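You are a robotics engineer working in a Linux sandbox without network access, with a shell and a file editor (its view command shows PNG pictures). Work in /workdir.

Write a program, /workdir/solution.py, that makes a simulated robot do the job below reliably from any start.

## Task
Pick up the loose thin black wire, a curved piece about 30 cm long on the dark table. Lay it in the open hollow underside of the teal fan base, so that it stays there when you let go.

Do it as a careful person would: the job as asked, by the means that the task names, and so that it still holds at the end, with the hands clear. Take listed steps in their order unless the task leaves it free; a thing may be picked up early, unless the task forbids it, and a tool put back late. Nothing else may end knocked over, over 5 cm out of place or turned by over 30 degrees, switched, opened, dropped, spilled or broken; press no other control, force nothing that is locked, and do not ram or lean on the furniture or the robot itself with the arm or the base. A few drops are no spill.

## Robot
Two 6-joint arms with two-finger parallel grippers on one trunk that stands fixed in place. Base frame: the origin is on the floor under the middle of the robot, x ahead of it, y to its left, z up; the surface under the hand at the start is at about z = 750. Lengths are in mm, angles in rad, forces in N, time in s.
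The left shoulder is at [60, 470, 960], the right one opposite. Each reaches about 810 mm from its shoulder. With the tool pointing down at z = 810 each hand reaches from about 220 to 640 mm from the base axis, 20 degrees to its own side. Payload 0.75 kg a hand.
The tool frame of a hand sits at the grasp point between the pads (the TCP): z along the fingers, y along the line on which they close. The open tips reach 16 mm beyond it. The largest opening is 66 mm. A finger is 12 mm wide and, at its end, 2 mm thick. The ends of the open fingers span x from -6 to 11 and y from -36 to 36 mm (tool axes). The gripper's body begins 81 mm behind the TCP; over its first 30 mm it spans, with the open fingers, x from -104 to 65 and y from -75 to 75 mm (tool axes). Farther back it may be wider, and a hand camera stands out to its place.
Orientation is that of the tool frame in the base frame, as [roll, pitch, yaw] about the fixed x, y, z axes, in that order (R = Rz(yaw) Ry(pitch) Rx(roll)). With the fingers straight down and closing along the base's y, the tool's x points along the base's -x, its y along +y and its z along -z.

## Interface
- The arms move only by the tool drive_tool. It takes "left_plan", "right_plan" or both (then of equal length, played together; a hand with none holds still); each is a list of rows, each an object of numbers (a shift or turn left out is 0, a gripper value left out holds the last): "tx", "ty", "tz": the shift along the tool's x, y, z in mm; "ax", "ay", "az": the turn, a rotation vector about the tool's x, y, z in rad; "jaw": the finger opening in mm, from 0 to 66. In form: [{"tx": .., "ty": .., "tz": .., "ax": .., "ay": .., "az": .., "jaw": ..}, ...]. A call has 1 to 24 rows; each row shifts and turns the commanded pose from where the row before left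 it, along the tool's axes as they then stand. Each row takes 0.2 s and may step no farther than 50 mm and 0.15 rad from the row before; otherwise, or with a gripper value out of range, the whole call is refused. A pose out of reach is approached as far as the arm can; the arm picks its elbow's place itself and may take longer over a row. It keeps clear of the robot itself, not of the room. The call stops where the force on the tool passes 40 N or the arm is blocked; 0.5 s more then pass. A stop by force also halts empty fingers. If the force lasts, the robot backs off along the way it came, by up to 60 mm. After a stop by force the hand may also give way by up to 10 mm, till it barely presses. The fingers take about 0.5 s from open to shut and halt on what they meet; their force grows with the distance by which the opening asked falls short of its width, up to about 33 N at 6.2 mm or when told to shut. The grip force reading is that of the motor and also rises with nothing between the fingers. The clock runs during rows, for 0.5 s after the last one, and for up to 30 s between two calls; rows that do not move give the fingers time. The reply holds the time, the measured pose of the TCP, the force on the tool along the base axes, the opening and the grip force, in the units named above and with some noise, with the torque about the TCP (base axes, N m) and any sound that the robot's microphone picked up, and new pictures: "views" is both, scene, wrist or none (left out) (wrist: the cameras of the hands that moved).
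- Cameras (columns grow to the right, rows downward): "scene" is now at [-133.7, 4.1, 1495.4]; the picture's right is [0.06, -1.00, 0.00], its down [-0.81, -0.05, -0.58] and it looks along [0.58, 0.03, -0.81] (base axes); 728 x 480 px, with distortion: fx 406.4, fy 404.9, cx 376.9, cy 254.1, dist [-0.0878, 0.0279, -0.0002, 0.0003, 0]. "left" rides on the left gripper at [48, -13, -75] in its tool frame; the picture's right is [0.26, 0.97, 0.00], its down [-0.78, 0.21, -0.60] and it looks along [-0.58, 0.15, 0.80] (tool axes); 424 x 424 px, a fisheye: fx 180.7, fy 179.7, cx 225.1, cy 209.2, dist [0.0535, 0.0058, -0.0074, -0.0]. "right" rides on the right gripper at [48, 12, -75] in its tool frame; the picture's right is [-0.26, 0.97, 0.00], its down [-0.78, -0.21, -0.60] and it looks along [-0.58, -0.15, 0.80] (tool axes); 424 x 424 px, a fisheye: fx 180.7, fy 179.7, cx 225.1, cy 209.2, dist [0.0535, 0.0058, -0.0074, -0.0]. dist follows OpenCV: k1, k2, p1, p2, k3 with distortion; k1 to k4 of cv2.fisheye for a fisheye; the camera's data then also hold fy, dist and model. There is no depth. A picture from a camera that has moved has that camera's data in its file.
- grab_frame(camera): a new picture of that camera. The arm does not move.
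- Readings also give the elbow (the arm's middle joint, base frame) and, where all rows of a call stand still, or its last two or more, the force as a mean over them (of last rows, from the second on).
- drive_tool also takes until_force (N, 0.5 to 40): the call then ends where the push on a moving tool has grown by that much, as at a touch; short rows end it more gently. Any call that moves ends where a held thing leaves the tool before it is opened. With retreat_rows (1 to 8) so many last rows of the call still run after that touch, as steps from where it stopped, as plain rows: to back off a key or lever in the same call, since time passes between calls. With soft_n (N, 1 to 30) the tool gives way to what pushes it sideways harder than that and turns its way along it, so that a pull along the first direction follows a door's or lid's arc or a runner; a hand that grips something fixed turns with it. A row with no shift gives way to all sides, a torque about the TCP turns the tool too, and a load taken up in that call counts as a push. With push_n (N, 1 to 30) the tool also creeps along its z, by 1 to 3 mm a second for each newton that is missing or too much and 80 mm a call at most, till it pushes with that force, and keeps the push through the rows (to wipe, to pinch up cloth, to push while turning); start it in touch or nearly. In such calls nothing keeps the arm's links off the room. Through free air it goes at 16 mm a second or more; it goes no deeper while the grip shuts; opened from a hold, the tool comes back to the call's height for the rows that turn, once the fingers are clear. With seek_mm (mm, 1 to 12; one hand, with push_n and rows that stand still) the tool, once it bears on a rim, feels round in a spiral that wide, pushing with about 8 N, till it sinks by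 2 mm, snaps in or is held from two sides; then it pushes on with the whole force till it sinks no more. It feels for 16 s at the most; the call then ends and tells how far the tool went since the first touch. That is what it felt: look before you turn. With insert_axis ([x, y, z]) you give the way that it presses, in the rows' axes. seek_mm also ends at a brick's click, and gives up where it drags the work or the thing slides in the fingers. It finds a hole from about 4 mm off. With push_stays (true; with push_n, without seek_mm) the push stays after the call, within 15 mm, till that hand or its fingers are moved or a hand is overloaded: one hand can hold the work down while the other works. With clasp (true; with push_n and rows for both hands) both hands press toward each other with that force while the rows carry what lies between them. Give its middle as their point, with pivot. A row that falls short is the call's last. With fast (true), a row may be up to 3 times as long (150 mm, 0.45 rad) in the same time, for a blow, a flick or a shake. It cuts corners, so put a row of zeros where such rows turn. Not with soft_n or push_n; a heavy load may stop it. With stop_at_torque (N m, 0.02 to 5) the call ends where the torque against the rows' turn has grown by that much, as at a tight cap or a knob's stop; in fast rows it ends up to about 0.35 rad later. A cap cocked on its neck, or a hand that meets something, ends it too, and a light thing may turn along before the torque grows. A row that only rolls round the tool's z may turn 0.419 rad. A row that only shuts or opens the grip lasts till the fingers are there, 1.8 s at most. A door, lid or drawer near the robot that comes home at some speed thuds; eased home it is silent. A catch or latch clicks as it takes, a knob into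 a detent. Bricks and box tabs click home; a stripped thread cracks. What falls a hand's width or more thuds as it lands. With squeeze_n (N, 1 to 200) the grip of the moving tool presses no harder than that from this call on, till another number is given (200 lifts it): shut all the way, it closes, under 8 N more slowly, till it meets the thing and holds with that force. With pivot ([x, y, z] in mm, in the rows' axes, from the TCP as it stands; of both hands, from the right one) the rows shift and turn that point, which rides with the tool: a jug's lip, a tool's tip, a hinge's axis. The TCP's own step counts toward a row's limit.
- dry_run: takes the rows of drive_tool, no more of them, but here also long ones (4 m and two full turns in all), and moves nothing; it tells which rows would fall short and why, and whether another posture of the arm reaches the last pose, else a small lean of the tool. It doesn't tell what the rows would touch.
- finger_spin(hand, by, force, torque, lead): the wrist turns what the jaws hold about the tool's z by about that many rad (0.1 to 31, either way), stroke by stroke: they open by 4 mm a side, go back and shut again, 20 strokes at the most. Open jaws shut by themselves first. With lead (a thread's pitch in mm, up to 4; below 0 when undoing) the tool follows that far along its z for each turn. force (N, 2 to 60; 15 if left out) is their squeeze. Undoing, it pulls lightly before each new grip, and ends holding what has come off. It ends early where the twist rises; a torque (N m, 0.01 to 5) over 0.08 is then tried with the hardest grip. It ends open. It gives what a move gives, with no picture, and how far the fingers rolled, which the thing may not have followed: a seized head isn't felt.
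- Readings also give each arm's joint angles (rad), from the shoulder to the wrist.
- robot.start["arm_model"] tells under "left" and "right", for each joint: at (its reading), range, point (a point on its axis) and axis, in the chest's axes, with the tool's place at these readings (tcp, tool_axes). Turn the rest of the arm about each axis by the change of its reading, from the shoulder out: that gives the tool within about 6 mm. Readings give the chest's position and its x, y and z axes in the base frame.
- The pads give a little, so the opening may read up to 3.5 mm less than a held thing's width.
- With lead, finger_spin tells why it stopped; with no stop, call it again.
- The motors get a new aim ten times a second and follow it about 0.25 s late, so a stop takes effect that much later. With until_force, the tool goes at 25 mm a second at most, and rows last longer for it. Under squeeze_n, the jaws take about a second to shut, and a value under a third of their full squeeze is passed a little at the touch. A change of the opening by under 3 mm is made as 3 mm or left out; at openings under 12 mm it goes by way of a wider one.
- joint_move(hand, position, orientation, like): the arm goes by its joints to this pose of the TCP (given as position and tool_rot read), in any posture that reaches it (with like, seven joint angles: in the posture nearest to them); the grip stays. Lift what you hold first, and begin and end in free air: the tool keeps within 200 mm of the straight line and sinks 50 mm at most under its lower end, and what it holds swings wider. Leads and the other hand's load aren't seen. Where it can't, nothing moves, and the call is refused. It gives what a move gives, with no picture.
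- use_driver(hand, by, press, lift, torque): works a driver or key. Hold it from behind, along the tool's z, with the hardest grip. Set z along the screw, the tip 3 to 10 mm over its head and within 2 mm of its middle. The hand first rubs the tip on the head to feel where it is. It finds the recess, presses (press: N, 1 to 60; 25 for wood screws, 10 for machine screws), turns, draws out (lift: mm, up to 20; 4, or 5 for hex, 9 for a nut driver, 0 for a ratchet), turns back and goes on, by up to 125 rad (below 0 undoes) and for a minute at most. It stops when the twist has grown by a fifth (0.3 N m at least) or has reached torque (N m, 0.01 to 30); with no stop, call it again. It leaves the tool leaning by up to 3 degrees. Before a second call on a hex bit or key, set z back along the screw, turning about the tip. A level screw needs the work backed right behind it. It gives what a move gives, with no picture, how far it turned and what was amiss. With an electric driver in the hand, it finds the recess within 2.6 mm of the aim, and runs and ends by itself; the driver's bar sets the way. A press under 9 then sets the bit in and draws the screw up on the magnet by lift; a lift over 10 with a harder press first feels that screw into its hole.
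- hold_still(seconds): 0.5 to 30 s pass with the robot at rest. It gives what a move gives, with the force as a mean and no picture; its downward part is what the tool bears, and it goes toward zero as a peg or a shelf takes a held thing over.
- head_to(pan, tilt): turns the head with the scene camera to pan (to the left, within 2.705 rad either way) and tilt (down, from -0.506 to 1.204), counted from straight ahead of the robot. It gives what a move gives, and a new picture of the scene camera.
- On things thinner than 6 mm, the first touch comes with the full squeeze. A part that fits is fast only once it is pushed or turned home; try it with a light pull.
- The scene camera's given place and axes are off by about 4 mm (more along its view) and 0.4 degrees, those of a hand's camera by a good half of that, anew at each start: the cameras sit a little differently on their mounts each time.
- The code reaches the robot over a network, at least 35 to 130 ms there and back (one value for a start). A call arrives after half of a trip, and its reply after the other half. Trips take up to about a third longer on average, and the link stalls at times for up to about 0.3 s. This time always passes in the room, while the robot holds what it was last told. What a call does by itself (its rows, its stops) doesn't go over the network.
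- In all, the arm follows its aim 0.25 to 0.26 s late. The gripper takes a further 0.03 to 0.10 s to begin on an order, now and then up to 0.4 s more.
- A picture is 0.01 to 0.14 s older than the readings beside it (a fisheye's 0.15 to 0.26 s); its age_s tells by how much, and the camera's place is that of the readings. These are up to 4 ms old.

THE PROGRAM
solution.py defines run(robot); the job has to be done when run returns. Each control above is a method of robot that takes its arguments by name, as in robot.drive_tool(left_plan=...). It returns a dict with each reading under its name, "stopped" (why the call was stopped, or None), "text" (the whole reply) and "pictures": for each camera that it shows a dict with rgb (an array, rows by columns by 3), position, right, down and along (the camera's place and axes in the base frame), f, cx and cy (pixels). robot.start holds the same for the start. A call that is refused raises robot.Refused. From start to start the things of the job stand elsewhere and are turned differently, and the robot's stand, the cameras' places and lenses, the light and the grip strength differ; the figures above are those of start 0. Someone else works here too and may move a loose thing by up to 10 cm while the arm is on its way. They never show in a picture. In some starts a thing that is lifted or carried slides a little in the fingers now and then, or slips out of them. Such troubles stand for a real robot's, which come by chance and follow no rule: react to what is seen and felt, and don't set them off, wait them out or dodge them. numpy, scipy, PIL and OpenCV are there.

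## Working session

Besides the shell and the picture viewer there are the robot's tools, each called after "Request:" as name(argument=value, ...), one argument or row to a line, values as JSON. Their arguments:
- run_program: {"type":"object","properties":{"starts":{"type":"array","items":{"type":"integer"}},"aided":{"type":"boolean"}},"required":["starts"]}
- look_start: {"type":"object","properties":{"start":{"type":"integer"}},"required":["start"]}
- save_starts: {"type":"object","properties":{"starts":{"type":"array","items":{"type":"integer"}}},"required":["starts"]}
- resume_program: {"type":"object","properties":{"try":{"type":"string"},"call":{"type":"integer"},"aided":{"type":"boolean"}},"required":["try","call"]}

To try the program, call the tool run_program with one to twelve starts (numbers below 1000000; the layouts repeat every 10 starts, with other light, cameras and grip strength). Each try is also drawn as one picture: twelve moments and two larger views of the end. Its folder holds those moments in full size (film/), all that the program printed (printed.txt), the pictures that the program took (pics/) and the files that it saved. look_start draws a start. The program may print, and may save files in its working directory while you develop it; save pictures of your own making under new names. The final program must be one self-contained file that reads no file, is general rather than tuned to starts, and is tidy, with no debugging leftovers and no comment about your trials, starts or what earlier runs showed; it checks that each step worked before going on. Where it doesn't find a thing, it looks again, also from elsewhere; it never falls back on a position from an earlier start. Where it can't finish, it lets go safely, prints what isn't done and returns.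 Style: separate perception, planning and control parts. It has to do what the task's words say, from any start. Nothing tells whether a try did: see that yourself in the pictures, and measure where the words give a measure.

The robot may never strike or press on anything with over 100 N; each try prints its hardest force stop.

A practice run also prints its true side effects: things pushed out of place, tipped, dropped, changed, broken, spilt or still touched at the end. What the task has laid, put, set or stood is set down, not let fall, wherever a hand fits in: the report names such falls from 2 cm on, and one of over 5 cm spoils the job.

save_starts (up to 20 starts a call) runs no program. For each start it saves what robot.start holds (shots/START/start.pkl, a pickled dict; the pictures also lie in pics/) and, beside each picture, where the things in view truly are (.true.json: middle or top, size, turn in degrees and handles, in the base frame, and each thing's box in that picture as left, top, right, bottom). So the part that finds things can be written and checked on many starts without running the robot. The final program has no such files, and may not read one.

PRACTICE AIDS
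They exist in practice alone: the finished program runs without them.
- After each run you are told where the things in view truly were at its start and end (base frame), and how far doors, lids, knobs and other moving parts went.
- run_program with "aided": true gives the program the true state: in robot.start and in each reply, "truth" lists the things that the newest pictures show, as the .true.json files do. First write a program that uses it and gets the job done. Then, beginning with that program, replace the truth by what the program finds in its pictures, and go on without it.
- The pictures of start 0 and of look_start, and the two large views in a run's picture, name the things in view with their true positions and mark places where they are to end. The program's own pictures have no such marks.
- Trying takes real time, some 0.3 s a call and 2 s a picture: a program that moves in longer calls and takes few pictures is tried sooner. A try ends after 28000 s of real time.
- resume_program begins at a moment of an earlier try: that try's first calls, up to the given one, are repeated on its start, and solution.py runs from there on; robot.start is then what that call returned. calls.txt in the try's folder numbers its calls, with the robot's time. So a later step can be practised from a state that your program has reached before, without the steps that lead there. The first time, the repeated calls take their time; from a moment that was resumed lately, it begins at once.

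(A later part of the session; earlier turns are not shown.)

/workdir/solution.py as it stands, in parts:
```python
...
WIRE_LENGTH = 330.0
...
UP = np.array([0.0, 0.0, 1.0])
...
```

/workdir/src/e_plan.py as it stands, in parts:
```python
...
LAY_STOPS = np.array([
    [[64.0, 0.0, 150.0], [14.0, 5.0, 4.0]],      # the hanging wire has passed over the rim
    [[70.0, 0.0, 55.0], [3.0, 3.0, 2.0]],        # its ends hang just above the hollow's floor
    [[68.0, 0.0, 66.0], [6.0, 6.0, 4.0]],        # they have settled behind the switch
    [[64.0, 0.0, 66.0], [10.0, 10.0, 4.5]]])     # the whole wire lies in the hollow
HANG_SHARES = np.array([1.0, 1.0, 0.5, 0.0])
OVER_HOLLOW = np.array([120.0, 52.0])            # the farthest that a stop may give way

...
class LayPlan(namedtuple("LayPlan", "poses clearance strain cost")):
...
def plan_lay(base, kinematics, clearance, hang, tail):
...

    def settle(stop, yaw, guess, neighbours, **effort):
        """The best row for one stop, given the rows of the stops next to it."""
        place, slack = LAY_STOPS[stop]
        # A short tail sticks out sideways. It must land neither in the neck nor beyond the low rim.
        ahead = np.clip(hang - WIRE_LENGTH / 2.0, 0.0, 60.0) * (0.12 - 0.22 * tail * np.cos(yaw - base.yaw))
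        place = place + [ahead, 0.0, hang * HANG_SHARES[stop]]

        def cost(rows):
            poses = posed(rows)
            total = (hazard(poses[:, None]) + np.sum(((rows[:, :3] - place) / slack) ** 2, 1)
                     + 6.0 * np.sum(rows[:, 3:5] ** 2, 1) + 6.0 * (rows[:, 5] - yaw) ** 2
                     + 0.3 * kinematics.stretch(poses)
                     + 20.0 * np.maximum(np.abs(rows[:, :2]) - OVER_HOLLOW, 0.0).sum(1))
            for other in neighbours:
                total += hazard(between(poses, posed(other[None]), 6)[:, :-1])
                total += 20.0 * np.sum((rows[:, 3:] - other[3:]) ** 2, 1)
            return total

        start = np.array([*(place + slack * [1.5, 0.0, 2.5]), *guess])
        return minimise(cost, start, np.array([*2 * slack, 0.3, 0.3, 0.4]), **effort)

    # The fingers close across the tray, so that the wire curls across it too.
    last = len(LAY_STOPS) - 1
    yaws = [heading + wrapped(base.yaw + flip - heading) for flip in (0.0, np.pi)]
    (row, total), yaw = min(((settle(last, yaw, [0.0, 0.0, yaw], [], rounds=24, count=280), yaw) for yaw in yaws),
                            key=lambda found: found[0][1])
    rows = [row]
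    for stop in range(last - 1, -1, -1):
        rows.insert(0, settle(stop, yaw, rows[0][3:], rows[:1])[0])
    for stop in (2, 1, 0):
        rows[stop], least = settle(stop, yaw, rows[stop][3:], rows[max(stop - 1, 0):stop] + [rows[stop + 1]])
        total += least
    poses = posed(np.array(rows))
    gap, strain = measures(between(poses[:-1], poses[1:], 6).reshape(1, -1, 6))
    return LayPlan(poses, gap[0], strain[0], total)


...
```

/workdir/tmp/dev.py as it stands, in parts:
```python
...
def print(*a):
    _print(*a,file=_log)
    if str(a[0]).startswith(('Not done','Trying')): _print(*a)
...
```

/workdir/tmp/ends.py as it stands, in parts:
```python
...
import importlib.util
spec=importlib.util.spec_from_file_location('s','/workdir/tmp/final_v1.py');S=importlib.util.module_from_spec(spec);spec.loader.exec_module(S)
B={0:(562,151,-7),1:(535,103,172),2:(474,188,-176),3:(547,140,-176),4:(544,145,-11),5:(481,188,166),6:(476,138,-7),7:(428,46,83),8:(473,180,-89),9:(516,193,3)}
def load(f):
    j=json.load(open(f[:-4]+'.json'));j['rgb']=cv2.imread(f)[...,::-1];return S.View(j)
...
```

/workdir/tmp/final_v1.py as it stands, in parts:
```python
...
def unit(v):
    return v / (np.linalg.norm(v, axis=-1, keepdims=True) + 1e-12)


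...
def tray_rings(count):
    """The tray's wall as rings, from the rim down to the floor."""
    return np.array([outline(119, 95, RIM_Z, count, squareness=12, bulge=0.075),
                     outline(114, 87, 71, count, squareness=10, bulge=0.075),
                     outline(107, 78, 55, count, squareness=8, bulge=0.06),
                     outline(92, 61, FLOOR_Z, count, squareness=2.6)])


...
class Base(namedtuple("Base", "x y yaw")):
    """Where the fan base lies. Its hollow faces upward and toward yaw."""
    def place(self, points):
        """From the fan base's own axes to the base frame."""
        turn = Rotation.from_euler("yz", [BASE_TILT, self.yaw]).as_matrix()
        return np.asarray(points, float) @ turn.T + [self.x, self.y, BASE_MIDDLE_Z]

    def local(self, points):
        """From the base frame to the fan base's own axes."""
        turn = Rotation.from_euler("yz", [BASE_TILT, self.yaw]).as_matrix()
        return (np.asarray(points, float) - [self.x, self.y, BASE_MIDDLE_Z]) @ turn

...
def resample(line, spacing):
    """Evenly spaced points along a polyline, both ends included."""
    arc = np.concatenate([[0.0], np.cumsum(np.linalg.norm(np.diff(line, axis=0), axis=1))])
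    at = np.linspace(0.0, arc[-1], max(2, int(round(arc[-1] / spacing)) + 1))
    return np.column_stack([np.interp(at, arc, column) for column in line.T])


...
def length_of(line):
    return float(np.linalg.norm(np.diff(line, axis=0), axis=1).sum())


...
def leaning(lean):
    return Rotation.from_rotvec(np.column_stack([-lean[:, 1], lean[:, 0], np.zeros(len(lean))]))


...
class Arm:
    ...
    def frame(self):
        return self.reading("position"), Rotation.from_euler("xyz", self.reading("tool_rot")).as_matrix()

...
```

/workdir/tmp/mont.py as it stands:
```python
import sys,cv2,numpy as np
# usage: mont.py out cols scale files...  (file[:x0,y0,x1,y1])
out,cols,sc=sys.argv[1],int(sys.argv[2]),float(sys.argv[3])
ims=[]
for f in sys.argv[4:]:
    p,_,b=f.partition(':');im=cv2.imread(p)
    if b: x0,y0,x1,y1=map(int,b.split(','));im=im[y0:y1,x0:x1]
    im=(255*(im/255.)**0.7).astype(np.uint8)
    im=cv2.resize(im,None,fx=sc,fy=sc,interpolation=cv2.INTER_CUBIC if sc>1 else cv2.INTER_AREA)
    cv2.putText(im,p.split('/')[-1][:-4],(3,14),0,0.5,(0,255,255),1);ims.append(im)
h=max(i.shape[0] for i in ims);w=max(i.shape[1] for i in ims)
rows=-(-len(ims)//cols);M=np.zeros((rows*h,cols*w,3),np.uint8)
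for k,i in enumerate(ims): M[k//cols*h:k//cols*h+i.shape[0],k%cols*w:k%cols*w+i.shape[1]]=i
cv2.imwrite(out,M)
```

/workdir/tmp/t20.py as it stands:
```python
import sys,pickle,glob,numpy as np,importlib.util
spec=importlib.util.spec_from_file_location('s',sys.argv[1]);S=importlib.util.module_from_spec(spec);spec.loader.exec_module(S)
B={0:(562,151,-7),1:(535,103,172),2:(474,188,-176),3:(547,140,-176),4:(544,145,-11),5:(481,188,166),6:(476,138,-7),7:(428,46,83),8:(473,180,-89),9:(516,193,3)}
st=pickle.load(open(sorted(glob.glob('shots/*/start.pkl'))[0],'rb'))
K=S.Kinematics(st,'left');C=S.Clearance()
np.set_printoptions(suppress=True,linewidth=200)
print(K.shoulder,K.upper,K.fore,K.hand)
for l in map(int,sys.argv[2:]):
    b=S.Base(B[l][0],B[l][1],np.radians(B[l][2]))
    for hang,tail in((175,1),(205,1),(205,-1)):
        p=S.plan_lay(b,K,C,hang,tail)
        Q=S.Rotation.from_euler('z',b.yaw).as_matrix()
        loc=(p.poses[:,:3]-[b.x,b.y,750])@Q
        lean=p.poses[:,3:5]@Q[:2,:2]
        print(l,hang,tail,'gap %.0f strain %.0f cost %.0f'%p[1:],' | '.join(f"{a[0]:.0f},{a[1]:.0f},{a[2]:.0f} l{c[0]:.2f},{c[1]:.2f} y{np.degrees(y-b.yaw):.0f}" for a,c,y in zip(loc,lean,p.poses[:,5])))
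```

View /workdir/tmp/m.png

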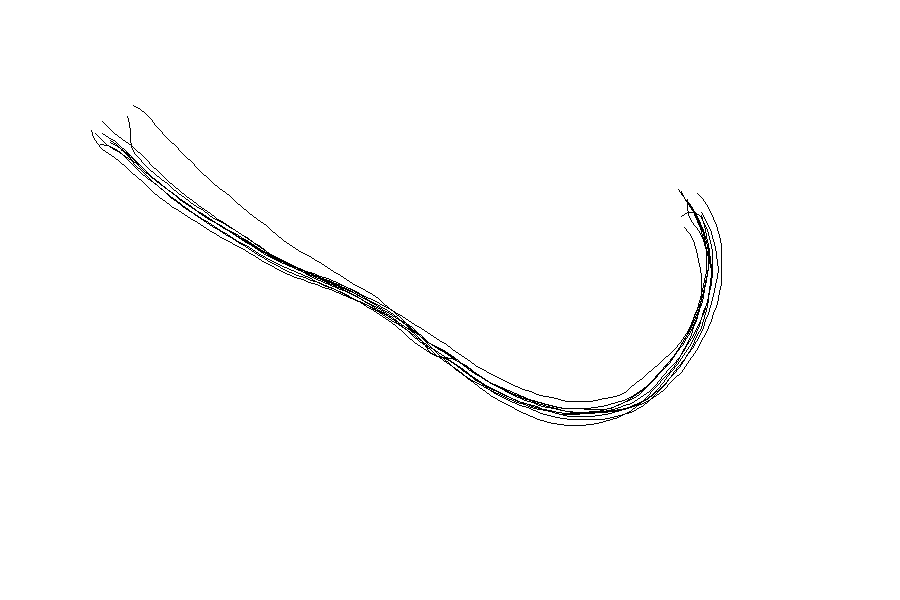

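```bash
cd /workdir && export OMP_NUM_THREADS=1 OPENBLAS_NUM_THREADS=1 && cat > tmp/rod.py <<'E'
"""Offline model of the wire: batched elastic rod in the fan base's (u,v,h) frame."""
import pickle,os,numpy as np,importlib.util
from scipy import ndimage
from scipy.spatial import ConvexHull
from scipy.spatial.transform import Rotation as Rot
spec=importlib.util.spec_from_file_location('s','/workdir/tmp/final_v1.py');S=importlib.util.module_from_spec(spec);spec.loader.exec_module(S)
F=np.float32;N=28;LEN=330.;l=LEN/N
def shape():
    A=[]
    for L in pickle.load(open('/workdir/tmp/shapes.pkl','rb')):
        L=S.resample(L,S.length_of(L)/N);d=np.diff(L,axis=0);a=np.unwrap(np.arctan2(d[:,1],d[:,0]));A.append(a-a[N//2])
    return np.median(A,0)
ANG=shape()
LO=np.array([-40.,-150,-8]);CELL=2.
def field():
    if os.path.exists('/workdir/tmp/sdf.npy'): return np.load('/workdir/tmp/sdf.npy')
    g=np.stack(np.meshgrid(*[np.arange(a,b,1.)+0. for a,b in zip(LO,(260,150,140))],indexing='ij'),-1).astype(F)
    P=S.Base(0,0,0).local(g.reshape(-1,3)+[0,0,750]).astype(F);R=S.tray_rings(32).reshape(-1,3)
    E=ConvexHull(np.vstack([R,S.tray_rings(32)[0]+[0,0,60]])).equations.astype(F);d=np.full(len(P),-1e9,F)
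    for e in np.unique(E.round(3),axis=0): np.maximum(d,P@e[:3]+e[3],out=d)
    d=d.reshape(g.shape[:3]);P=P.reshape(g.shape)
    shell=(d>-3)&(d<1)&(P[...,2]<88.5);inner=(d<=-3)
    solid=(np.maximum.accumulate(shell[...,::-1],2)[...,::-1]&~inner)|(g[...,2]<0)
    solid|=(P[...,0]>49.5)&(P[...,0]<72)&(abs(P[...,1])<48)&(P[...,2]<72)&(P[...,2]>30)&(g[...,2]>0)
    phi=np.where(solid,.5-ndimage.distance_transform_edt(solid),ndimage.distance_transform_edt(~solid)-.5)
    phi=ndimage.gaussian_filter(phi,1.);n=S.unit(np.stack(np.gradient(phi),-1))
    out=np.concatenate([n,phi[...,None]],-1)[::2,::2,::2].astype(F);np.save('/workdir/tmp/sdf.npy',out);return out
SDF=field();DIM=np.array(SDF.shape[:3]);TAB=SDF.reshape(-1,4)
def cross(a,b): return np.stack([a[1]*b[2]-a[2]*b[1],a[2]*b[0]-a[0]*b[2],a[0]*b[1]-a[1]*b[0]])
def hand_rot(p): return S.leaning(p[:,3:5])*Rot.from_rotvec(p[:,5:]*S.UP)
def simulate(sg,flip,picklean,stops,durs,Le=35.,mu=.6,ang=None,jd=0.02,dt=7e-4,after=1.0,gd=1.5):
    """sg: arc from the curved end; flip 0: the hand's yaw points along +arc; stops (B,K,6)."""
    B=len(sg);r=np.arange(B);ang=np.tile(ANG,(B,1)) if ang is None else ang
    k=np.clip((sg/l).astype(int),0,N-1);a=ang-ang[r,k][:,None]+np.pi*flip[:,None]
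    e0=(l*np.stack([np.cos(a),np.sin(a),0*a])).transpose(0,2,1).astype(F).copy()      # 3,N,B
    undo=S.leaning(np.column_stack([picklean,0*picklean])).inv()
    R0=hand_rot(stops[:,0])*undo
    x=np.concatenate([np.zeros((3,1,B)),np.cumsum(e0,1)],1);x=x-(x[:,k,r]+e0[:,k,r]/2)[:,None]
    x=(np.einsum('bij,jnb->inb',R0.as_matrix(),x)+stops[:,0,:3].T[:,None]).astype(F)
    q=np.repeat(R0.as_quat().T[:,None],N,1).astype(F);v=np.zeros_like(x);w=np.zeros((3,N,B),F)
    kb=(9810*np.broadcast_to(Le,B)**3/l).astype(F);mu=np.broadcast_to(mu,B).astype(F)
    m=F(l);I=F(l**3/4);ks=F(4.5e6);dt=F(dt);T=np.concatenate([[0],np.cumsum(durs)]);snaps=[]
    stops=np.concatenate([stops[:,:1],stops],1);cb=np.minimum(kb*jd,.15*I/dt).astype(F)
    for j in range(len(durs)+1):
        held=j<len(durs);n=int((durs[j] if held else after)/dt)
        if held:
            sh=(.5-.5*np.cos(np.pi*np.minimum(np.linspace(0,1.15,n//20+2),1)))[:,None,None]
            P=(stops[:,j]*(1-sh)+stops[:,j+1]*sh);Rr=hand_rot(P.reshape(-1,6))*Rot.from_quat(np.tile(undo.as_quat(),(len(P),1)))
            Q=Rr.as_quat().reshape(len(P),B,4);Q*=np.sign(np.einsum('tbi,ib->tb',Q,q[:,k,r]))[...,None];Q=Q.transpose(0,2,1).astype(F)
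            H=Rr.apply(np.tile(e0[:,k,r].T/2,(len(P),1))).reshape(len(P),B,3);XA=(P[...,:3]-H).transpose(0,2,1).astype(F);XB=(P[...,:3]+H).transpose(0,2,1).astype(F)
        damp=F(1-dt*(12 if j==0 else 5 if held else gd))
        for t in range(n):
            c=2*cross(q[:3],e0);d=e0+q[3]*c+cross(q[:3],c)
            f=ks*(x[:,1:]-x[:,:-1]-d+F(1.2e-4)*(v[:,1:]-v[:,:-1]-cross(w,d)))
            tau=cross(d,f)
            A,Bq=q[:,1:],q[:,:-1]
            M=2*kb*(Bq[3]*A[:3]-A[3]*Bq[:3]-cross(A[:3],Bq[:3]))+cb*(w[:,1:]-w[:,:-1])
            tau[:,:-1]+=M;tau[:,1:]-=M
            f*=dt/m;v[:,:-1]+=f;v[:,1:]-=f;v[2]-=9810*dt;v*=damp
            w+=tau*(dt/I);w*=damp
            if j>0:
                idx=np.rint((x-LO.astype(F)[:,None,None])/F(CELL)).astype(np.int32);ic=np.clip(idx,0,(DIM-1)[:,None,None])
                g=np.moveaxis(TAB[(ic[0]*DIM[1]+ic[1])*DIM[2]+ic[2]],-1,0)
                phi=g[3]+(g[:3]*(x-(ic*CELL+LO[:,None,None]).astype(F))).sum(0)-1.0;phi[idx[2]>=DIM[2]]=9
                vn=(v*g[:3]).sum(0);push=np.maximum(np.minimum(-phi/dt*np.where(phi<0,F(.05),F(1)),60)-vn,0)
                vt=v-vn*g[:3];v+=push*g[:3]-vt*np.minimum(mu*push/(np.sqrt((vt*vt).sum(0))+1e-6),1)
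            if held:
                i,s=t//20,F(t%20/20)
                v[:,k,r]=(XA[i]*(1-s)+XA[i+1]*s-x[:,k,r])/dt;v[:,k+1,r]=(XB[i]*(1-s)+XB[i+1]*s-x[:,k+1,r])/dt;w[:,k,r]=0;q[:,k,r]=Q[i]*(1-s)+Q[i+1]*s
            x+=v*dt;h=w*(dt/2)
            dq=q[3]*h+cross(h,q[:3]);q[3]-=(h*q[:3]).sum(0);q[:3]+=dq
            if t%8==0: q/=np.sqrt((q*q).sum(0))
        snaps.append(x.transpose(2,1,0).copy())
    return snaps
def outside(x):
    """Length of wire beyond the rim's outline, seen from above."""
    rim=S.Base(0,0,0).place(S.RIM)[:,:2];E=ConvexHull(rim).equations
    return ((x[...,:2]@E[:,:2].T+E[:,2]).max(-1)>0).sum(-1)*l
E
cat > tmp/t23.py <<'E'
import sys,time;sys.path.insert(0,'tmp');from rod import *
np.set_printoptions(suppress=True,linewidth=200)
print(np.degrees(ANG).round())
# real: old grip (hang 190, tip 83,-9,248: mean 84,-9,157; ends 110,13,57 / 67,-10,103); new grip (hang 183, tip 86,4,245: mean 100,1,166; end 102,-39,82)
rows=[(sg,fl,pl,Le) for Le in (14,18,22,27,33) for sg,fl,pl in ((189,1,-.2),(183,0,.2))]
a=np.array(rows,float);st=np.tile([0,0,245,-.62,.45,.05],(len(a),1,1)).astype(float)
t=time.time();x=simulate(a[:,0],a[:,1],a[:,2],st,[3.],Le=a[:,3],after=.01)[0];print(time.time()-t)
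for r,p in zip(rows,x): print(r,'mean',(p.mean(0)-[0,0,245]).round(),'ends',(p[0]-[0,0,245]).round(),(p[-1]-[0,0,245]).round(),'u',p[:,0].min().round(),p[:,0].max().round())
E
python3 tmp/t23.py; grep -h ^GRIP runs/027_start{100,104,14}/log.txt runs/023_start4[069]/log.txt| cut -c1-130
```

```text
[149. 136. 117. 106.  96.  86.  78.  64.  44.  31.  19.  11.   6.  -2.   0.  -3.  -2.   2.   8.  10.   9.   3.   1.   1.  -2.  -6. -10.  -5.]
0.5727977752685547
(189, 1, -0.2, 14) mean [  1.   0. -83.] ends [   6.    3. -189.] [  -7.   -1. -133.] u -7.0 8.0
(183, 0, 0.2, 14) mean [  0.   0. -82.] ends [  -6.   -5. -184.] [   7.    2. -139.] u -6.0 7.0
(189, 1, -0.2, 18) mean [  2.   0. -83.] ends [   7.    5. -189.] [  -9.   -1. -133.] u -9.0 10.0
(183, 0, 0.2, 18) mean [  1.   0. -82.] ends [  -7.   -7. -183.] [  10.    3. -138.] u -7.0 10.0
(189, 1, -0.2, 22) mean [  2.   0. -82.] ends [   8.    8. -187.] [ -11.   -1. -133.] u -12.0 13.0
(183, 0, 0.2, 22) mean [  2.   1. -81.] ends [  -9.  -10. -182.] [  14.    5. -137.] u -9.0 14.0
(189, 1, -0.2, 27) mean [  3.   0. -81.] ends [  10.   11. -184.] [ -15.   -1. -132.] u -15.0 18.0
(183, 0, 0.2, 27) mean [  3.   1. -80.] ends [ -12.  -15. -181.] [  20.    8. -134.] u -12.0 20.0
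(189, 1, -0.2, 33) mean [  5.   0. -79.] ends [  13.   16. -179.] [ -21.   -2. -130.] u -21.0 26.0
(183, 0, 0.2, 33) mean [  4.   2. -78.] ends [ -16.  -22. -178.] [  29.   12. -129.] u -16.0 29.0
GRIP [2.3035e+02 2.4383e+02 7.5000e+02 2.3000e-01 3.3000e-01 9.6000e-01] (np.float64(183.32365265175207), 1) {1: np.float64(0.0), 
GRIP [2.3424e+02 2.2726e+02 7.5000e+02 2.2000e-01 3.3000e-01 9.8000e-01] (np.float64(170.13427173800335), 1) {1: np.float64(0.0), 
GRIP [2.4127e+02 2.3796e+02 7.5000e+02 1.2000e-01 1.6000e-01 9.4000e-01] (np.float64(176.26405553654254), 1) {1: np.float64(0.0), 
GRIP [ 2.4212e+02  2.5870e+02  7.5000e+02  1.0000e-01  1.7000e-01 -2.1100e+00] (np.float64(203.67476999417605), -1) {1: 25.0, -1: 
GRIP [ 2.3731e+02  2.0164e+02  7.5000e+02  1.2000e-01  1.6000e-01 -2.2000e+00] (np.float64(182.76509100922968), -1) {1: np.float64
GRIP [263.74 323.07 750.     0.     0.    -2.15] (np.float64(218.2255553522008), -1) {1: np.float64(8.835394265755163), -1: np.flo
```

```bash
cd /workdir && export OMP_NUM_THREADS=1 OPENBLAS_NUM_THREADS=1 && cat > tmp/t24.py <<'E'
"""Collect real hanging / held / free states with the hand's corrected path."""
import sys,glob,re;sys.path.insert(0,'tmp');from rod import *
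B={0:(562,151,-7),1:(535,103,172),2:(474,188,-176),3:(547,140,-176),4:(544,145,-11),5:(481,188,166),6:(476,138,-7),7:(428,46,83),8:(473,180,-89),9:(516,193,3)}
out=[]
for d in sorted(glob.glob('runs/02[037]_start*')):
    b=B[int(d[-1])];yaw=np.radians(b[2]);Q=Rot.from_euler('z',yaw).as_matrix();f=lambda P:(np.array(P)-[b[0],b[1],750])@Q
    log=open(d+'/log.txt').read().split('\n')
    g=[x for x in log if x.startswith('GRIP')]
    o=[x for x in log if x.startswith('OFFSET') and 'None' not in x]
    if len(g)!=1 or not o: continue
    pose=np.array(re.search(r'\[(.*?)\]',g[0])[1].split(),float);hang=float(re.search(r'float64\(([\d.]+)',g[0])[1])
    sh,tu=[np.array(x.split(','),float) for x in re.findall(r'array\(\[(.*?)\]',o[-1])]
    flip=int(np.sin(pose[5])<0);pl=pose[3:5]@[np.cos(pose[5]),np.sin(pose[5])]
    st=[]
    for fn in sorted(glob.glob(d+'/look*.pkl')):
        r,p,t=pickle.load(open(fn,'rb'))
        if 'left' not in p: continue
        w=[x for x in t or [] if x['name']=='black wire']
        A=Rot.from_euler('xyz',r['left_tool_rot']).as_matrix();tip=np.array(r['left_position'])+16*A[:,2]+sh
        A=Q.T@Rot.from_rotvec(tu,degrees=True).as_matrix()@A;back=-A[:,2];lean=S.unit(back[:2])*np.arccos(back[2]);U=S.leaning(lean[None]).as_matrix()[0].T@A@S.FINGERS_DOWN
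        st.append((r['left_width']<5,np.array([*f(tip),*lean,np.arctan2(U[1,0],U[0,0])]),w and (f(w[0]['centre']),f(w[0]['corners']))))
    k=[i for i in range(2,len(st)) if st[i-2][0] and st[i-1][0] and not st[i][0]]
    if not k or not all(s[2] for s in st[k[0]-2:k[0]+1]): continue
    a,h,fr=st[k[0]-2:k[0]+1]
    if a[1][2]<200: continue
    low=a[2][1][a[2][1][:,2].argmin()]
    out.append(dict(name=d[5:],hang=hang,flip=flip,pl=pl,p1=a[1],p3=h[1],mean1=a[2][0]-a[1][:3],low1=low-a[1][:3],held=h[2],free=fr[2]))
    print(d[5:],f"{hang:.0f} f{flip} pl{pl:+.1f} lean {a[1][3:].round(2)} tip {a[1][:3].round()} mean {out[-1]['mean1'].round()} low {out[-1]['low1'].round()} fin {h[1][:3].round()}")
pickle.dump(out,open('tmp/real.pkl','wb'))
E
python3 tmp/t24.py
```

```text
020_start70 200 f1 pl-0.2 lean [-0.81  0.43 -0.1 ] tip [ 96.   0. 257.] mean [ -2.  -4. -88.] low [  19.   33. -187.] fin [120.   3.  93.]
020_start72 189 f1 pl+0.0 lean [ 0.17 -0.05 -0.02] tip [ 58.   8. 253.] mean [ -5.  -1. -74.] low [ -25.    1. -167.] fin [62. -0. 69.]
020_start74 189 f1 pl-0.2 lean [-0.66  0.44 -0.03] tip [ 83.  -2. 244.] mean [  1.  -7. -87.] low [  27.   16. -187.] fin [102.  -1.  80.]
020_start76 194 f1 pl-0.2 lean [-0.39  0.45  0.01] tip [ 86.  -3. 251.] mean [ -9.  -7. -88.] low [  18.   28. -194.] fin [98.  5. 73.]
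020_start77 236 f1 pl+0.0 lean [ 0.21  0.19 -0.01] tip [ 86.   2. 294.] mean [ -6.  -6. -84.] low [  13.   29. -209.] fin [83.  8. 67.]
020_start79 195 f1 pl+0.0 lean [-0.41  0.47  0.01] tip [ 96.  -2. 253.] mean [ -0.  -2. -83.] low [  20.   37. -187.] fin [105.   3.  71.]
020_start80 249 f1 pl+0.0 lean [-0.76  0.47 -0.11] tip [ 89.   6. 265.] mean [  5.  -9. -92.] low [  18.   29. -211.] fin [113.  -2.  85.]
020_start84 182 f1 pl-0.2 lean [-0.65  0.4   0.04] tip [ 78.   7. 236.] mean [ -1.  -8. -85.] low [  10.   35. -168.] fin [104.   9.  82.]
020_start90 234 f1 pl+0.0 lean [-0.83  0.54  0.04] tip [ 91.  -4. 286.] mean [  5.  -1. -91.] low [  10.   40. -210.] fin [116.  -4.  82.]
020_start94 201 f1 pl-0.2 lean [-0.67  0.54  0.16] tip [ 85.   5. 255.] mean [  1.  -3. -84.] low [  13.   40. -173.] fin [107.  -1.  80.]
023_start31 178 f1 pl+0.0 lean [ 0.24 -0.12  0.01] tip [ 76.   7. 234.] mean [-10.  -3. -75.] low [ -15.   31. -154.] fin [77.  1. 70.]
023_start32 183 f0 pl+0.0 lean [ 0.07 -0.05 -0.02] tip [ 70.  -6. 245.] mean [ -9.   8. -68.] low [  -5.  -12. -118.] fin [73. -7. 70.]
023_start33 170 f1 pl+0.0 lean [ 0.19 -0.13 -0.  ] tip [ 78.  -4. 230.] mean [-17.   4. -71.] low [ -24.   33. -138.] fin [80. -3. 71.]
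023_start35 195 f0 pl+0.0 lean [ 0.13 -0.03  0.03] tip [ 63.   9. 257.] mean [-11.  -9. -74.] low [ -37.  -50. -174.] fin [63.  9. 70.]
023_start40 204 f1 pl-0.2 lean [-0.8   0.45  0.  ] tip [ 95.  11. 261.] mean [ -2.  -7. -88.] low [  19.   31. -185.] fin [119.  17.  84.]
023_start41 167 f1 pl+0.0 lean [ 0.28 -0.11  0.  ] tip [ 61.  -3. 225.] mean [ -7.   3. -69.] low [ -15.   35. -146.] fin [61. -6. 68.]
023_start46 183 f1 pl-0.2 lean [-0.36  0.45 -0.03] tip [ 82.   1. 241.] mean [-11.  -4. -82.] low [   9.   35. -173.] fin [98.  4. 72.]
023_start49 218 f1 pl+0.0 lean [-0.46  0.49  0.03] tip [ 97.  -4. 275.] mean [  1.   1. -85.] low [   9.   42. -198.] fin [100.  -1.  71.]
027_start10 189 f0 pl+0.2 lean [-0.63  0.52  0.13] tip [ 69.   0. 246.] mean [ 12.   1. -80.] low [  24.  -39. -171.] fin [99.  3. 87.]
027_start100 183 f0 pl+0.4 lean [-0.72  0.48 -0.15] tip [ 79.   3. 240.] mean [ 20.  -2. -74.] low [  23.  -42. -158.] fin [104.  -1.  89.]
027_start104 170 f0 pl+0.4 lean [-0.75  0.41 -0.11] tip [100.  -4. 231.] mean [ 14.   8. -83.] low [  35.  -25. -156.] fin [116.  -6.  94.]
027_start14 176 f0 pl+0.2 lean [-0.72  0.37 -0.08] tip [ 90.   3. 236.] mean [ 19.  -1. -79.] low [  23.  -40. -168.] fin [106.   7.  84.]
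027_start20 250 f0 pl+0.0 lean [-0.82  0.49 -0.02] tip [ 75.  -4. 299.] mean [  6.  -1. -89.] low [  10.  -40. -216.] fin [98. -4. 86.]
027_start24 195 f0 pl+0.2 lean [-0.76  0.39 -0.09] tip [ 99.   3. 251.] mean [ 12.  -2. -81.] low [  23.  -40. -169.] fin [119.   6.  91.]
027_start44 208 f0 pl+0.0 lean [-0.74  0.36 -0.1 ] tip [ 81.   1. 266.] mean [ 15.  -9. -81.] low [  -4.  -50. -187.] fin [99.  2. 82.]
027_start50 189 f0 pl+0.4 lean [-0.79  0.42 -0.1 ] tip [ 90.  -4. 248.] mean [ 13.  -2. -79.] low [  15.  -44. -165.] fin [110.  -6.  96.]
027_start54 184 f0 pl+0.2 lean [-0.62  0.39  0.06] tip [ 70.  -0. 240.] mean [ 16.  -4. -77.] low [  33.  -38. -157.] fin [97.  7. 79.]
027_start74 194 f0 pl+0.2 lean [-0.73  0.36 -0.05] tip [ 87.  -4. 249.] mean [ 16.  -1. -77.] low [  21.  -40. -162.] fin [103.   1.  86.]
027_start84 231 f0 pl+0.0 lean [-0.78  0.32 -0.06] tip [ 78.  16. 282.] mean [ 13.  -6. -87.] low [  -5.  -47. -201.] fin [106.   9.  85.]
027_start94 183 f0 pl+0.2 lean [-0.74  0.34 -0.12] tip [ 88.  -0. 242.] mean [ 16.   0. -78.] low [  24.  -39. -161.] fin [104.   3.  84.]
```

```bash
cd /workdir && export OMP_NUM_THREADS=1 OPENBLAS_NUM_THREADS=1 && cat > tmp/t25.py <<'E'
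import sys,time;sys.path.insert(0,'tmp');from rod import *
np.set_printoptions(suppress=True,linewidth=200)
R=pickle.load(open('tmp/real.pkl','rb'));R=[r for r in R if r['hang']<225];n=len(R)
G=[(Le,k) for Le in (30,35,40,46) for k in (1,1.3,1.6,2)]
col=lambda key:np.concatenate([np.array([r[key] for r in R])]*len(G))
x=simulate(col('hang'),col('flip'),col('pl'),col('p1')[:,None],[3.],Le=np.repeat([g[0] for g in G],n).astype(float),ang=np.repeat([ANG*g[1] for g in G],n,0),after=.01)[0]-col('p1')[:,None,:3]
low=x[np.arange(len(x)),x[...,2].argmin(1)];sg=np.where(col('flip'),1,-1)[:,None]**np.array([0,1,0])
em=((x.mean(1)-col('mean1'))*sg).reshape(len(G),n,3);el=((low-col('low1'))*sg).reshape(len(G),n,3)
for g,a,b in zip(G,em,el): print(g,'mean bias',a.mean(0).round(),'sd',a.std(0).round(),'low bias',b.mean(0).round(),'sd',b.std(0).round())
E
python3 tmp/t25.py
```

```text
(30, 1) mean bias [ 0.  0. -0.] sd [10.  5.  5.] low bias [ -9. -20. -15.] sd [26. 11. 14.]
(30, 1.3) mean bias [ 0.  0. -0.] sd [10.  5.  5.] low bias [-10. -16. -12.] sd [26. 11. 14.]
(30, 1.6) mean bias [ 0. -0. -0.] sd [10.  5.  5.] low bias [-11. -13.  -9.] sd [26. 11. 14.]
(30, 2) mean bias [ 0. -0.  0.] sd [10.  5.  5.] low bias [-12.  -8.  -4.] sd [26. 11. 14.]
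(35, 1) mean bias [ 1. -0.  2.] sd [9. 5. 5.] low bias [ -9. -15. -11.] sd [28. 11. 14.]
(35, 1.3) mean bias [ 1. -0.  2.] sd [9. 5. 5.] low bias [-10. -10.  -7.] sd [28. 11. 14.]
(35, 1.6) mean bias [ 1. -0.  2.] sd [9. 5. 5.] low bias [-12.  -6.  -2.] sd [27. 11. 15.]
(35, 2) mean bias [ 1. -0.  3.] sd [9. 6. 5.] low bias [-16.  -4.   6.] sd [24. 14. 15.]
(40, 1) mean bias [ 2. -0.  4.] sd [9. 6. 6.] low bias [ -9. -10.  -7.] sd [30. 11. 15.]
(40, 1.3) mean bias [ 2. -0.  5.] sd [9. 6. 6.] low bias [-11.  -4.  -0.] sd [29. 11. 15.]
(40, 1.6) mean bias [ 2. -0.  6.] sd [9. 6. 6.] low bias [-17.  -2.   7.] sd [25. 14. 16.]
(40, 2) mean bias [ 2. -0.  7.] sd [9. 6. 6.] low bias [-16.  -9.  16.] sd [24. 14. 16.]
(46, 1) mean bias [3. 0. 8.] sd [9. 6. 6.] low bias [-9. -3.  0.] sd [33. 11. 16.]
(46, 1.3) mean bias [3. 0. 9.] sd [9. 6. 6.] low bias [-16.   0.  10.] sd [29. 16. 17.]
(46, 1.6) mean bias [ 3.  0. 10.] sd [9. 6. 6.] low bias [-19.  -7.  19.] sd [28. 16. 17.]
(46, 2) mean bias [ 3.  0. 12.] sd [9. 6. 6.] low bias [-15. -12.  28.] sd [30. 14. 18.]
```

```bash
cd /workdir && export OMP_NUM_THREADS=1 OPENBLAS_NUM_THREADS=1 && python3 - <<'E'
s=open('tmp/rod.py').read()
s=s.replace("after=1.0,gd=1.5):","after=1.0,gd=1.5,Lf=0.):")
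s=s.replace("    for j in range(len(durs)+1):","    Mf=np.zeros((3,N-1,B),F);My=(9810*np.broadcast_to(Lf,B)**2/2+1).astype(F);kf=F(1.2e8)\n    for j in range(len(durs)+1):")
s=s.replace("            tau[:,:-1]+=M;","            Mf+=dt*(kf*(w[:,1:]-w[:,:-1])+cross(w[:,1:],Mf));Mf*=np.minimum(My/(np.sqrt((Mf*Mf).sum(0))+1),1);M+=Mf\n            tau[:,:-1]+=M;")
s=s.replace("damp=F(1-dt*(12 if j==0 else 5 if held else gd))","damp=F(1-dt*(6 if held else gd))").replace("            if j>0:\n","            if True:\n")
s=s.replace("dt=7e-4","dt=6e-4")
s+='''
def lay(sg,flip,pl,path,durs,**k):
    """From the pinch on the table through the poses of path (B,K,6). Returns the states at each of them and the end."""
    B=len(sg);y=path[:,0,5];pick=np.column_stack([np.full(B,420.),np.zeros(B),np.full(B,1.),pl*np.cos(y),pl*np.sin(y),y])
    up=pick.copy();up[:,2]=300
    return simulate(sg,flip,pl,np.concatenate([pick[:,None],up[:,None],path],1),[.02,1.6,*durs],**k)[2:]
'''
open('tmp/rod.py','w').write(s)
s=open('tmp/t25.py').read()
s=s.replace("G=[(Le,k) for Le in (30,35,40,46) for k in (1,1.3,1.6,2)]","G=[(Le,k) for Le in (15,22,29,36) for k in (25,35,45,55,65)]")
s=s.replace("x=simulate(","x=lay(").replace("ang=np.repeat([ANG*g[1] for g in G],n,0)","Lf=np.repeat([g[1] for g in G],n).astype(float)")
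open('tmp/t25.py','w').write(s)
E
time python3 tmp/t25.py
```

```text
(15, 25) mean bias [-1.  1. -4.] sd [11.  5.  5.] low bias [ -6. -25. -18.] sd [21. 11. 13.]
(15, 35) mean bias [-2.  1. -3.] sd [11.  5.  5.] low bias [ -8. -18. -15.] sd [23. 11. 13.]
(15, 45) mean bias [-2.  2. -3.] sd [12.  5.  5.] low bias [ -8.  -9. -11.] sd [25. 11. 13.]
(15, 55) mean bias [-2.  2. -3.] sd [12.  5.  5.] low bias [-8. -2. -7.] sd [25. 11. 13.]
(15, 65) mean bias [-2.  3. -1.] sd [12.  5.  5.] low bias [-10.   1.  -2.] sd [22. 15. 13.]
(22, 25) mean bias [-0.  1. -3.] sd [11.  4.  5.] low bias [ -5. -22. -17.] sd [23. 11. 13.]
(22, 35) mean bias [-1.  1. -3.] sd [11.  5.  5.] low bias [ -7. -15. -14.] sd [24. 11. 13.]
(22, 45) mean bias [-2.  2. -2.] sd [11.  5.  5.] low bias [-7. -7. -9.] sd [27. 11. 13.]
(22, 55) mean bias [-2.  2. -2.] sd [11.  5.  5.] low bias [-8. -1. -5.] sd [24. 12. 13.]
(22, 65) mean bias [-2.  3. -0.] sd [11.  5.  5.] low bias [-10.   2.  -0.] sd [23. 15. 13.]
(29, 25) mean bias [ 1.  1. -1.] sd [10.  4.  5.] low bias [ -5. -18. -14.] sd [26. 11. 14.]
(29, 35) mean bias [ 1.  1. -1.] sd [10.  4.  5.] low bias [ -5. -12. -11.] sd [27. 11. 13.]
(29, 45) mean bias [-0.  2. -1.] sd [10.  4.  5.] low bias [-5. -4. -6.] sd [28. 11. 13.]
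(29, 55) mean bias [-0.  2.  0.] sd [10.  5.  5.] low bias [-9. -0. -1.] sd [24. 14. 13.]
(29, 65) mean bias [-0.  3.  2.] sd [10.  5.  5.] low bias [-10.   4.   3.] sd [25. 15. 14.]
(36, 25) mean bias [3. 0. 2.] sd [9. 5. 5.] low bias [ -5. -11.  -9.] sd [30. 11. 14.]
(36, 35) mean bias [3. 1. 2.] sd [9. 4. 5.] low bias [-4. -6. -6.] sd [30. 11. 14.]
(36, 45) mean bias [3. 2. 2.] sd [9. 4. 5.] low bias [-7. -1. -1.] sd [28. 13. 14.]
(36, 55) mean bias [2. 3. 3.] sd [9. 4. 5.] low bias [-10.   3.   4.] sd [26. 15. 14.]
(36, 65) mean bias [2. 3. 4.] sd [9. 5. 5.] low bias [-10.   6.   7.] sd [27. 16. 14.]
real	0m20.392s
user	0m20.258s
sys	0m0.092s
```

```bash
cd /workdir && export OMP_NUM_THREADS=1 OPENBLAS_NUM_THREADS=1 && cat >> tmp/t25.py <<'E'
i=G.index((36,45))
for r,p,lo in list(zip(R,x[i*n:],low[i*n:]))[::2]:
    y=r['p1'][5];tilt=r['p1'][3:5]@[np.cos(y),np.sin(y)]-r['pl']
    print(r['name'],r['flip'],round(r['hang']),'tilt %.2f'%tilt,'mean',r['mean1'].round(),p.mean(0).round(),'low',r['low1'].round(),lo.round(),'other',p[-1].round())
E
python3 tmp/t25.py | tail -13; python3 tmp/mont.py tmp/m.png 4 2.2 $(for d in runs/027_start{100,24,14,74} runs/023_start{31,33,40,46}; do echo $(ls $d/pics/*_scene.png | tail -2 | head -1):180,100,380,340; done)
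```

```text
020_start70 1 200 tilt -0.65 mean [ -2.  -4. -88.] [  9.  -3. -79.] low [  19.   33. -187.] [  33.   28. -178.] other [ -26.    1. -119.]
020_start74 1 189 tilt -0.47 mean [  1.  -7. -87.] [  7.  -2. -77.] low [  27.   16. -187.] [  26.   31. -167.] other [ -28.   -2. -129.]
020_start79 1 195 tilt -0.41 mean [ -0.  -2. -83.] [  6.  -2. -77.] low [  20.   37. -187.] [  23.   31. -168.] other [ -29.   -5. -129.]
020_start94 1 201 tilt -0.38 mean [  1.  -3. -84.] [  8.  -2. -79.] low [  13.   40. -173.] [  21.   31. -180.] other [ -30.  -10. -116.]
023_start32 0 183 tilt 0.07 mean [ -9.   8. -68.] [ -1.  -1. -76.] low [  -5.  -12. -118.] [ -22.  -35. -159.] other [  36.   -2. -137.]
023_start35 0 195 tilt 0.13 mean [-11.  -9. -74.] [ -3.  -1. -78.] low [ -37.  -50. -174.] [ -23.  -35. -171.] other [  38.    0. -125.]
023_start41 1 167 tilt 0.28 mean [ -7.   3. -69.] [ -1.   3. -75.] low [ -15.   35. -146.] [  20.   36. -149.] other [ -35.    4. -147.]
023_start49 1 218 tilt -0.44 mean [  1.   1. -85.] [  8.  -2. -83.] low [   9.   42. -198.] [  29.   30. -192.] other [ -33.   -2. -104.]
027_start100 0 183 tilt -1.18 mean [ 20.  -2. -74.] [ 10.  -2. -75.] low [  23.  -42. -158.] [ -13.  -38. -168.] other [  50.   -3. -123.]
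027_start14 0 176 tilt -0.95 mean [ 19.  -1. -79.] [  9.  -3. -75.] low [  23.  -40. -168.] [ -12.  -38. -155.] other [  44.   -6. -139.]
027_start44 0 208 tilt -0.77 mean [ 15.  -9. -81.] [  4.  -1. -81.] low [  -4.  -50. -187.] [ -23.  -32. -191.] other [  53.   -8. -100.]
027_start54 0 184 tilt -0.79 mean [ 16.  -4. -77.] [  7.  -2. -76.] low [  33.  -38. -157.] [ -11.  -41. -166.] other [  47.    2. -128.]
027_start94 0 183 tilt -0.97 mean [ 16.   0. -78.] [  8.  -2. -76.] low [  24.  -39. -161.] [ -14.  -36. -167.] other [  47.   -5. -126.]
```

View /workdir/tmp/m.png

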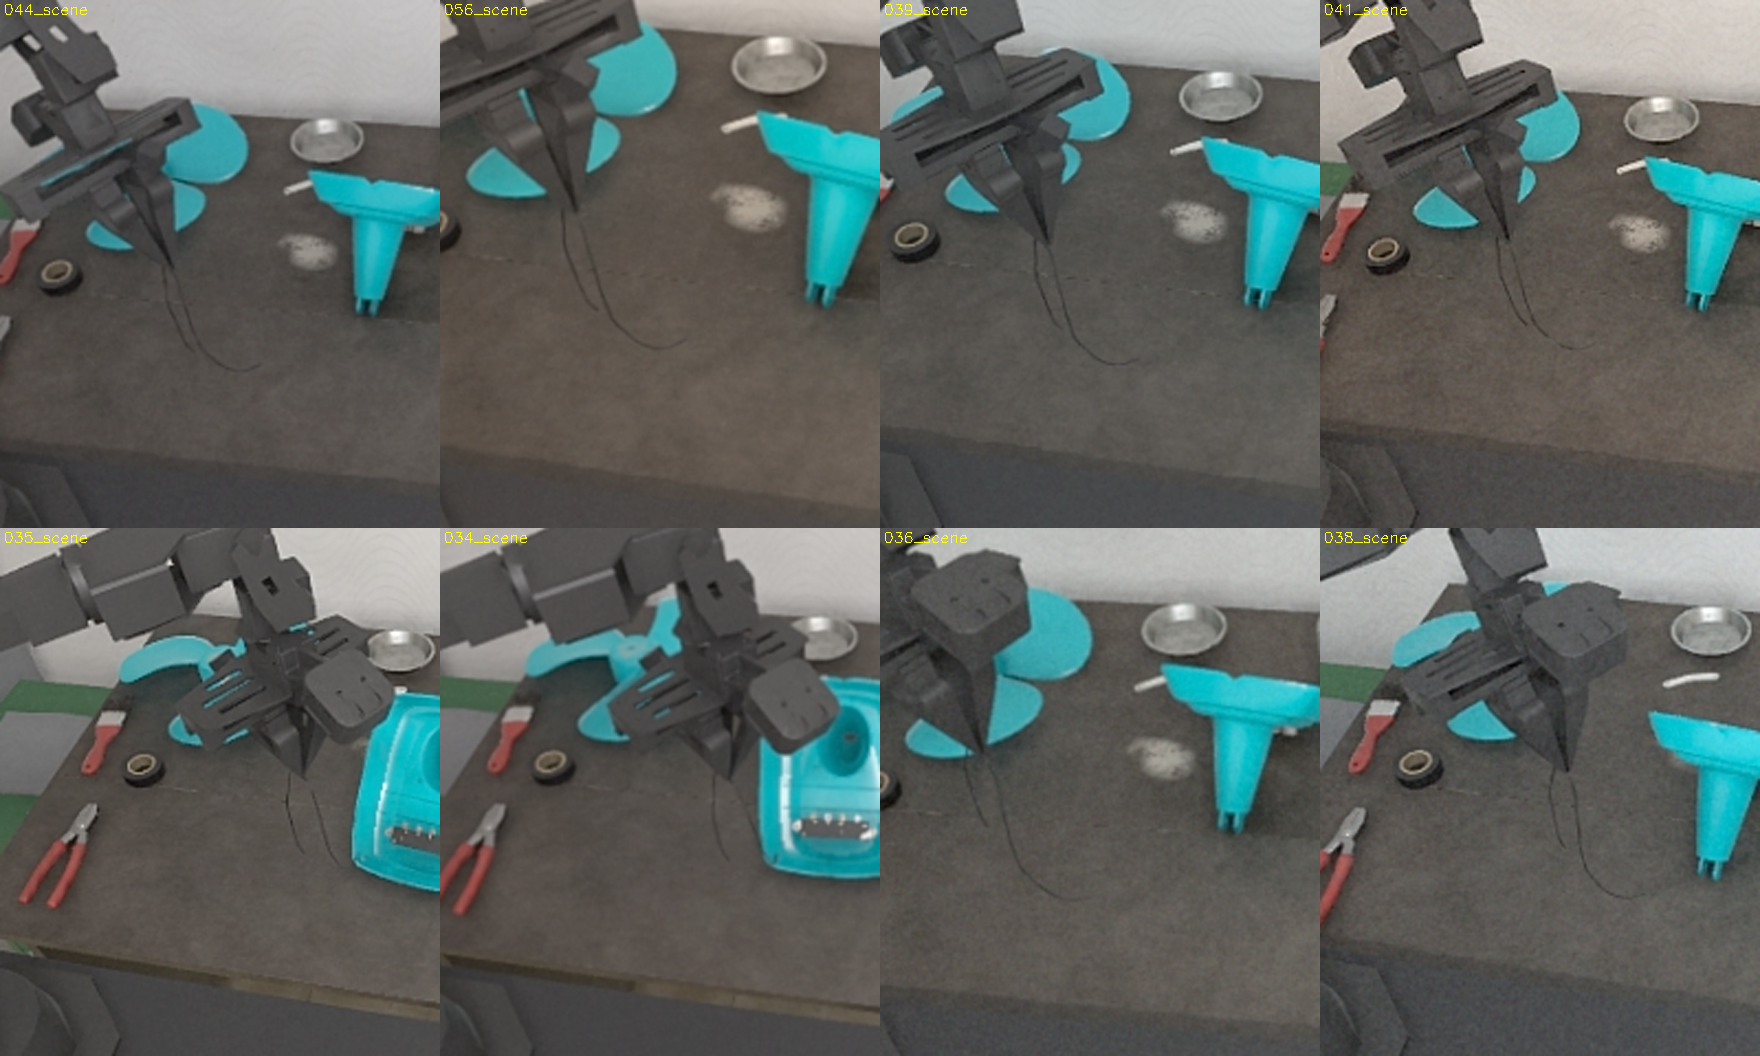

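```bash
cd /workdir && export OMP_NUM_THREADS=1 OPENBLAS_NUM_THREADS=1 && python3 - <<'E'
p='src/e_plan.py'
s=open(p).read()
s=s.replace('''HANG_SHARES = np.array([1.0, 1.0, 0.5, 0.0])
''','''# A hand that cannot get behind the switch comes straight down over the trough in front of it.
# Ends that caught behind the switch would tip the rest of the wire out over the low rim.
TROUGH_STOPS = np.array([
    LAY_STOPS[0],
    [[100.0, 0.0, 55.0], [3.0, 3.0, 2.0]],
    [[111.0, 0.0, 62.0], [2.0, 4.0, 4.0]],
    [[98.0, 0.0, 66.0], [3.0, 8.0, 4.5]]])
HANG_SHARES = np.array([1.0, 1.0, 0.5, 0.0])
SWITCH_FRONT = 101.0
''')
s=s.replace('''    def settle(stop, yaw, guess, neighbours, **effort):
        """The best row for one stop, given the rows of the stops next to it."""
        place, slack = LAY_STOPS[stop]
        # A short tail sticks out sideways. It must land neither in the neck nor beyond the low rim.
        ahead = np.clip(hang - WIRE_LENGTH / 2.0, 0.0, 60.0) * (0.12 - 0.22 * tail * np.cos(yaw - base.yaw))
        place = place + [ahead, 0.0, hang * HANG_SHARES[stop]]
''','''    def settle(stops, stop, yaw, guess, neighbours, **effort):
        """The best row for one stop, given the rows of the stops next to it."""
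        place, slack = stops[stop]
        place = place + hang * HANG_SHARES[stop] * UP
''')
s=s.replace('''    (row, total), yaw = min(((settle(last, yaw, [0.0, 0.0, yaw], [], rounds=24, count=280), yaw) for yaw in yaws),
                            key=lambda found: found[0][1])
    rows = [row]
    for stop in range(last - 1, -1, -1):
        rows.insert(0, settle(stop, yaw, rows[0][3:], rows[:1])[0])
    for stop in (2, 1, 0):
        rows[stop], least = settle(stop, yaw, rows[stop][3:], rows[max(stop - 1, 0):stop] + [rows[stop + 1]])
''','''    ends = []
    for yaw in yaws:
        # A short tail sticks out sideways. It must land neither in the neck nor beyond the low rim.
        outward = tail * np.cos(yaw - base.yaw)
        stops = LAY_STOPS.copy()
        stops[:, 0, 0] += np.clip(hang - WIRE_LENGTH / 2.0, 0.0, 60.0) * (0.12 - 0.22 * outward)
        row, total = settle(stops, last, yaw, [0.0, 0.0, yaw], [], rounds=24, count=280)
        if row[0] > SWITCH_FRONT:
            stops = TROUGH_STOPS
            row, total = settle(stops, last, yaw, row[3:], [], rounds=24, count=280)
            total += 40.0 + 30.0 * outward
        ends.append((total, yaw, stops, [row]))
    total, yaw, stops, rows = min(ends, key=lambda end: end[0])
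    for stop in range(last - 1, -1, -1):
        rows.insert(0, settle(stops, stop, yaw, rows[0][3:], rows[:1])[0])
    for stop in (2, 1, 0):
        rows[stop], least = settle(stops, stop, yaw, rows[stop][3:], rows[max(stop - 1, 0):stop] + [rows[stop + 1]])
''')
open(p,'w').write(s)
E
sh tmp/build.sh final; python3 tmp/t20.py solution.py 0 4 6 9 1 | cut -c1-190; sh tmp/build.sh
```

```text
[ 60.  470.  959.9] 305.853249124478 299.99056651834906 199.71041535182883
0 175 1 gap 20 strain 0 cost 201 59,0,325 l-0.78,0.48 y-4 | 100,0,230 l-0.78,0.51 y-5 | 118,-0,151 l-0.58,0.48 y-6 | 103,2,89 l-0.51,0.28 y-9
0 205 1 gap 20 strain 0 cost 207 59,0,355 l-0.86,0.48 y2 | 99,0,260 l-0.83,0.52 y3 | 115,0,163 l-0.57,0.53 y6 | 101,-1,90 l-0.51,0.28 y-12
0 205 -1 gap 20 strain 0 cost 145 59,-0,355 l-0.86,0.47 y1 | 99,0,260 l-0.83,0.50 y2 | 115,0,165 l-0.60,0.49 y4 | 102,4,89 l-0.51,0.26 y-8
4 175 1 gap 22 strain 0 cost 178 60,0,325 l-0.76,0.43 y-4 | 100,-0,230 l-0.74,0.46 y-5 | 115,-1,147 l-0.54,0.49 y-6 | 101,-3,88 l-0.48,0.21 y-17
4 205 1 gap 22 strain 0 cost 240 60,0,355 l-0.82,0.48 y-111 | 100,-0,260 l-0.78,0.52 y-91 | 113,0,163 l-0.52,0.58 y-52 | 103,-5,87 l-0.49,0.22 y-19
4 205 -1 gap 20 strain 0 cost 122 58,0,355 l-0.85,0.38 y-3 | 99,-0,260 l-0.81,0.40 y-4 | 112,0,164 l-0.60,0.39 y-6 | 102,2,88 l-0.48,0.22 y-13
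6 175 1 gap 30 strain 0 cost 38 58,0,325 l-0.47,0.46 y-4 | 69,0,230 l-0.30,0.42 y-5 | 71,4,155 l-0.09,0.43 y-8 | 84,3,74 l-0.09,0.19 y-6
6 205 1 gap 28 strain 0 cost 40 54,0,354 l-0.50,0.52 y-5 | 66,0,260 l-0.33,0.48 y-6 | 71,0,171 l-0.15,0.50 y-10 | 83,4,73 l-0.08,0.22 y-5
6 205 -1 gap 28 strain 0 cost 31 72,0,355 l-0.60,0.48 y0 | 83,0,260 l-0.42,0.44 y-0 | 88,2,168 l-0.27,0.44 y1 | 95,1,72 l-0.23,0.21 y-8
9 175 1 gap 29 strain 0 cost 35 58,0,325 l-0.43,0.51 y-2 | 69,0,230 l-0.26,0.48 y-3 | 76,-1,153 l-0.13,0.56 y-4 | 82,-0,73 l-0.08,0.24 y-7
9 205 1 gap 28 strain 0 cost 38 55,0,355 l-0.49,0.53 y-4 | 66,-0,260 l-0.30,0.50 y-5 | 69,3,169 l-0.12,0.51 y-9 | 83,0,73 l-0.08,0.24 y-7
9 205 -1 gap 31 strain 0 cost 29 72,0,355 l-0.57,0.52 y-0 | 84,0,260 l-0.39,0.49 y-1 | 84,2,170 l-0.16,0.47 y-1 | 96,0,71 l-0.23,0.22 y-8
1 175 1 gap 32 strain 0 cost 6 68,-0,325 l0.43,-0.21 y-360 | 69,0,230 l0.29,-0.10 y-359 | 70,-1,152 l0.23,-0.03 y-359 | 64,0,71 l0.11,0.00 y-360
1 205 1 gap 32 strain 0 cost 7 65,-1,355 l0.49,-0.28 y-361 | 66,-0,260 l0.30,-0.15 y-361 | 64,-0,168 l0.19,-0.06 y-361 | 64,-1,71 l0.13,-0.01 y-361
1 205 -1 gap 32 strain 0 cost 6 82,-0,355 l0.45,-0.25 y-360 | 84,0,260 l0.27,-0.13 y-360 | 82,0,168 l0.18,-0.05 y-360 | 84,0,69 l0.17,-0.00 y-360
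```

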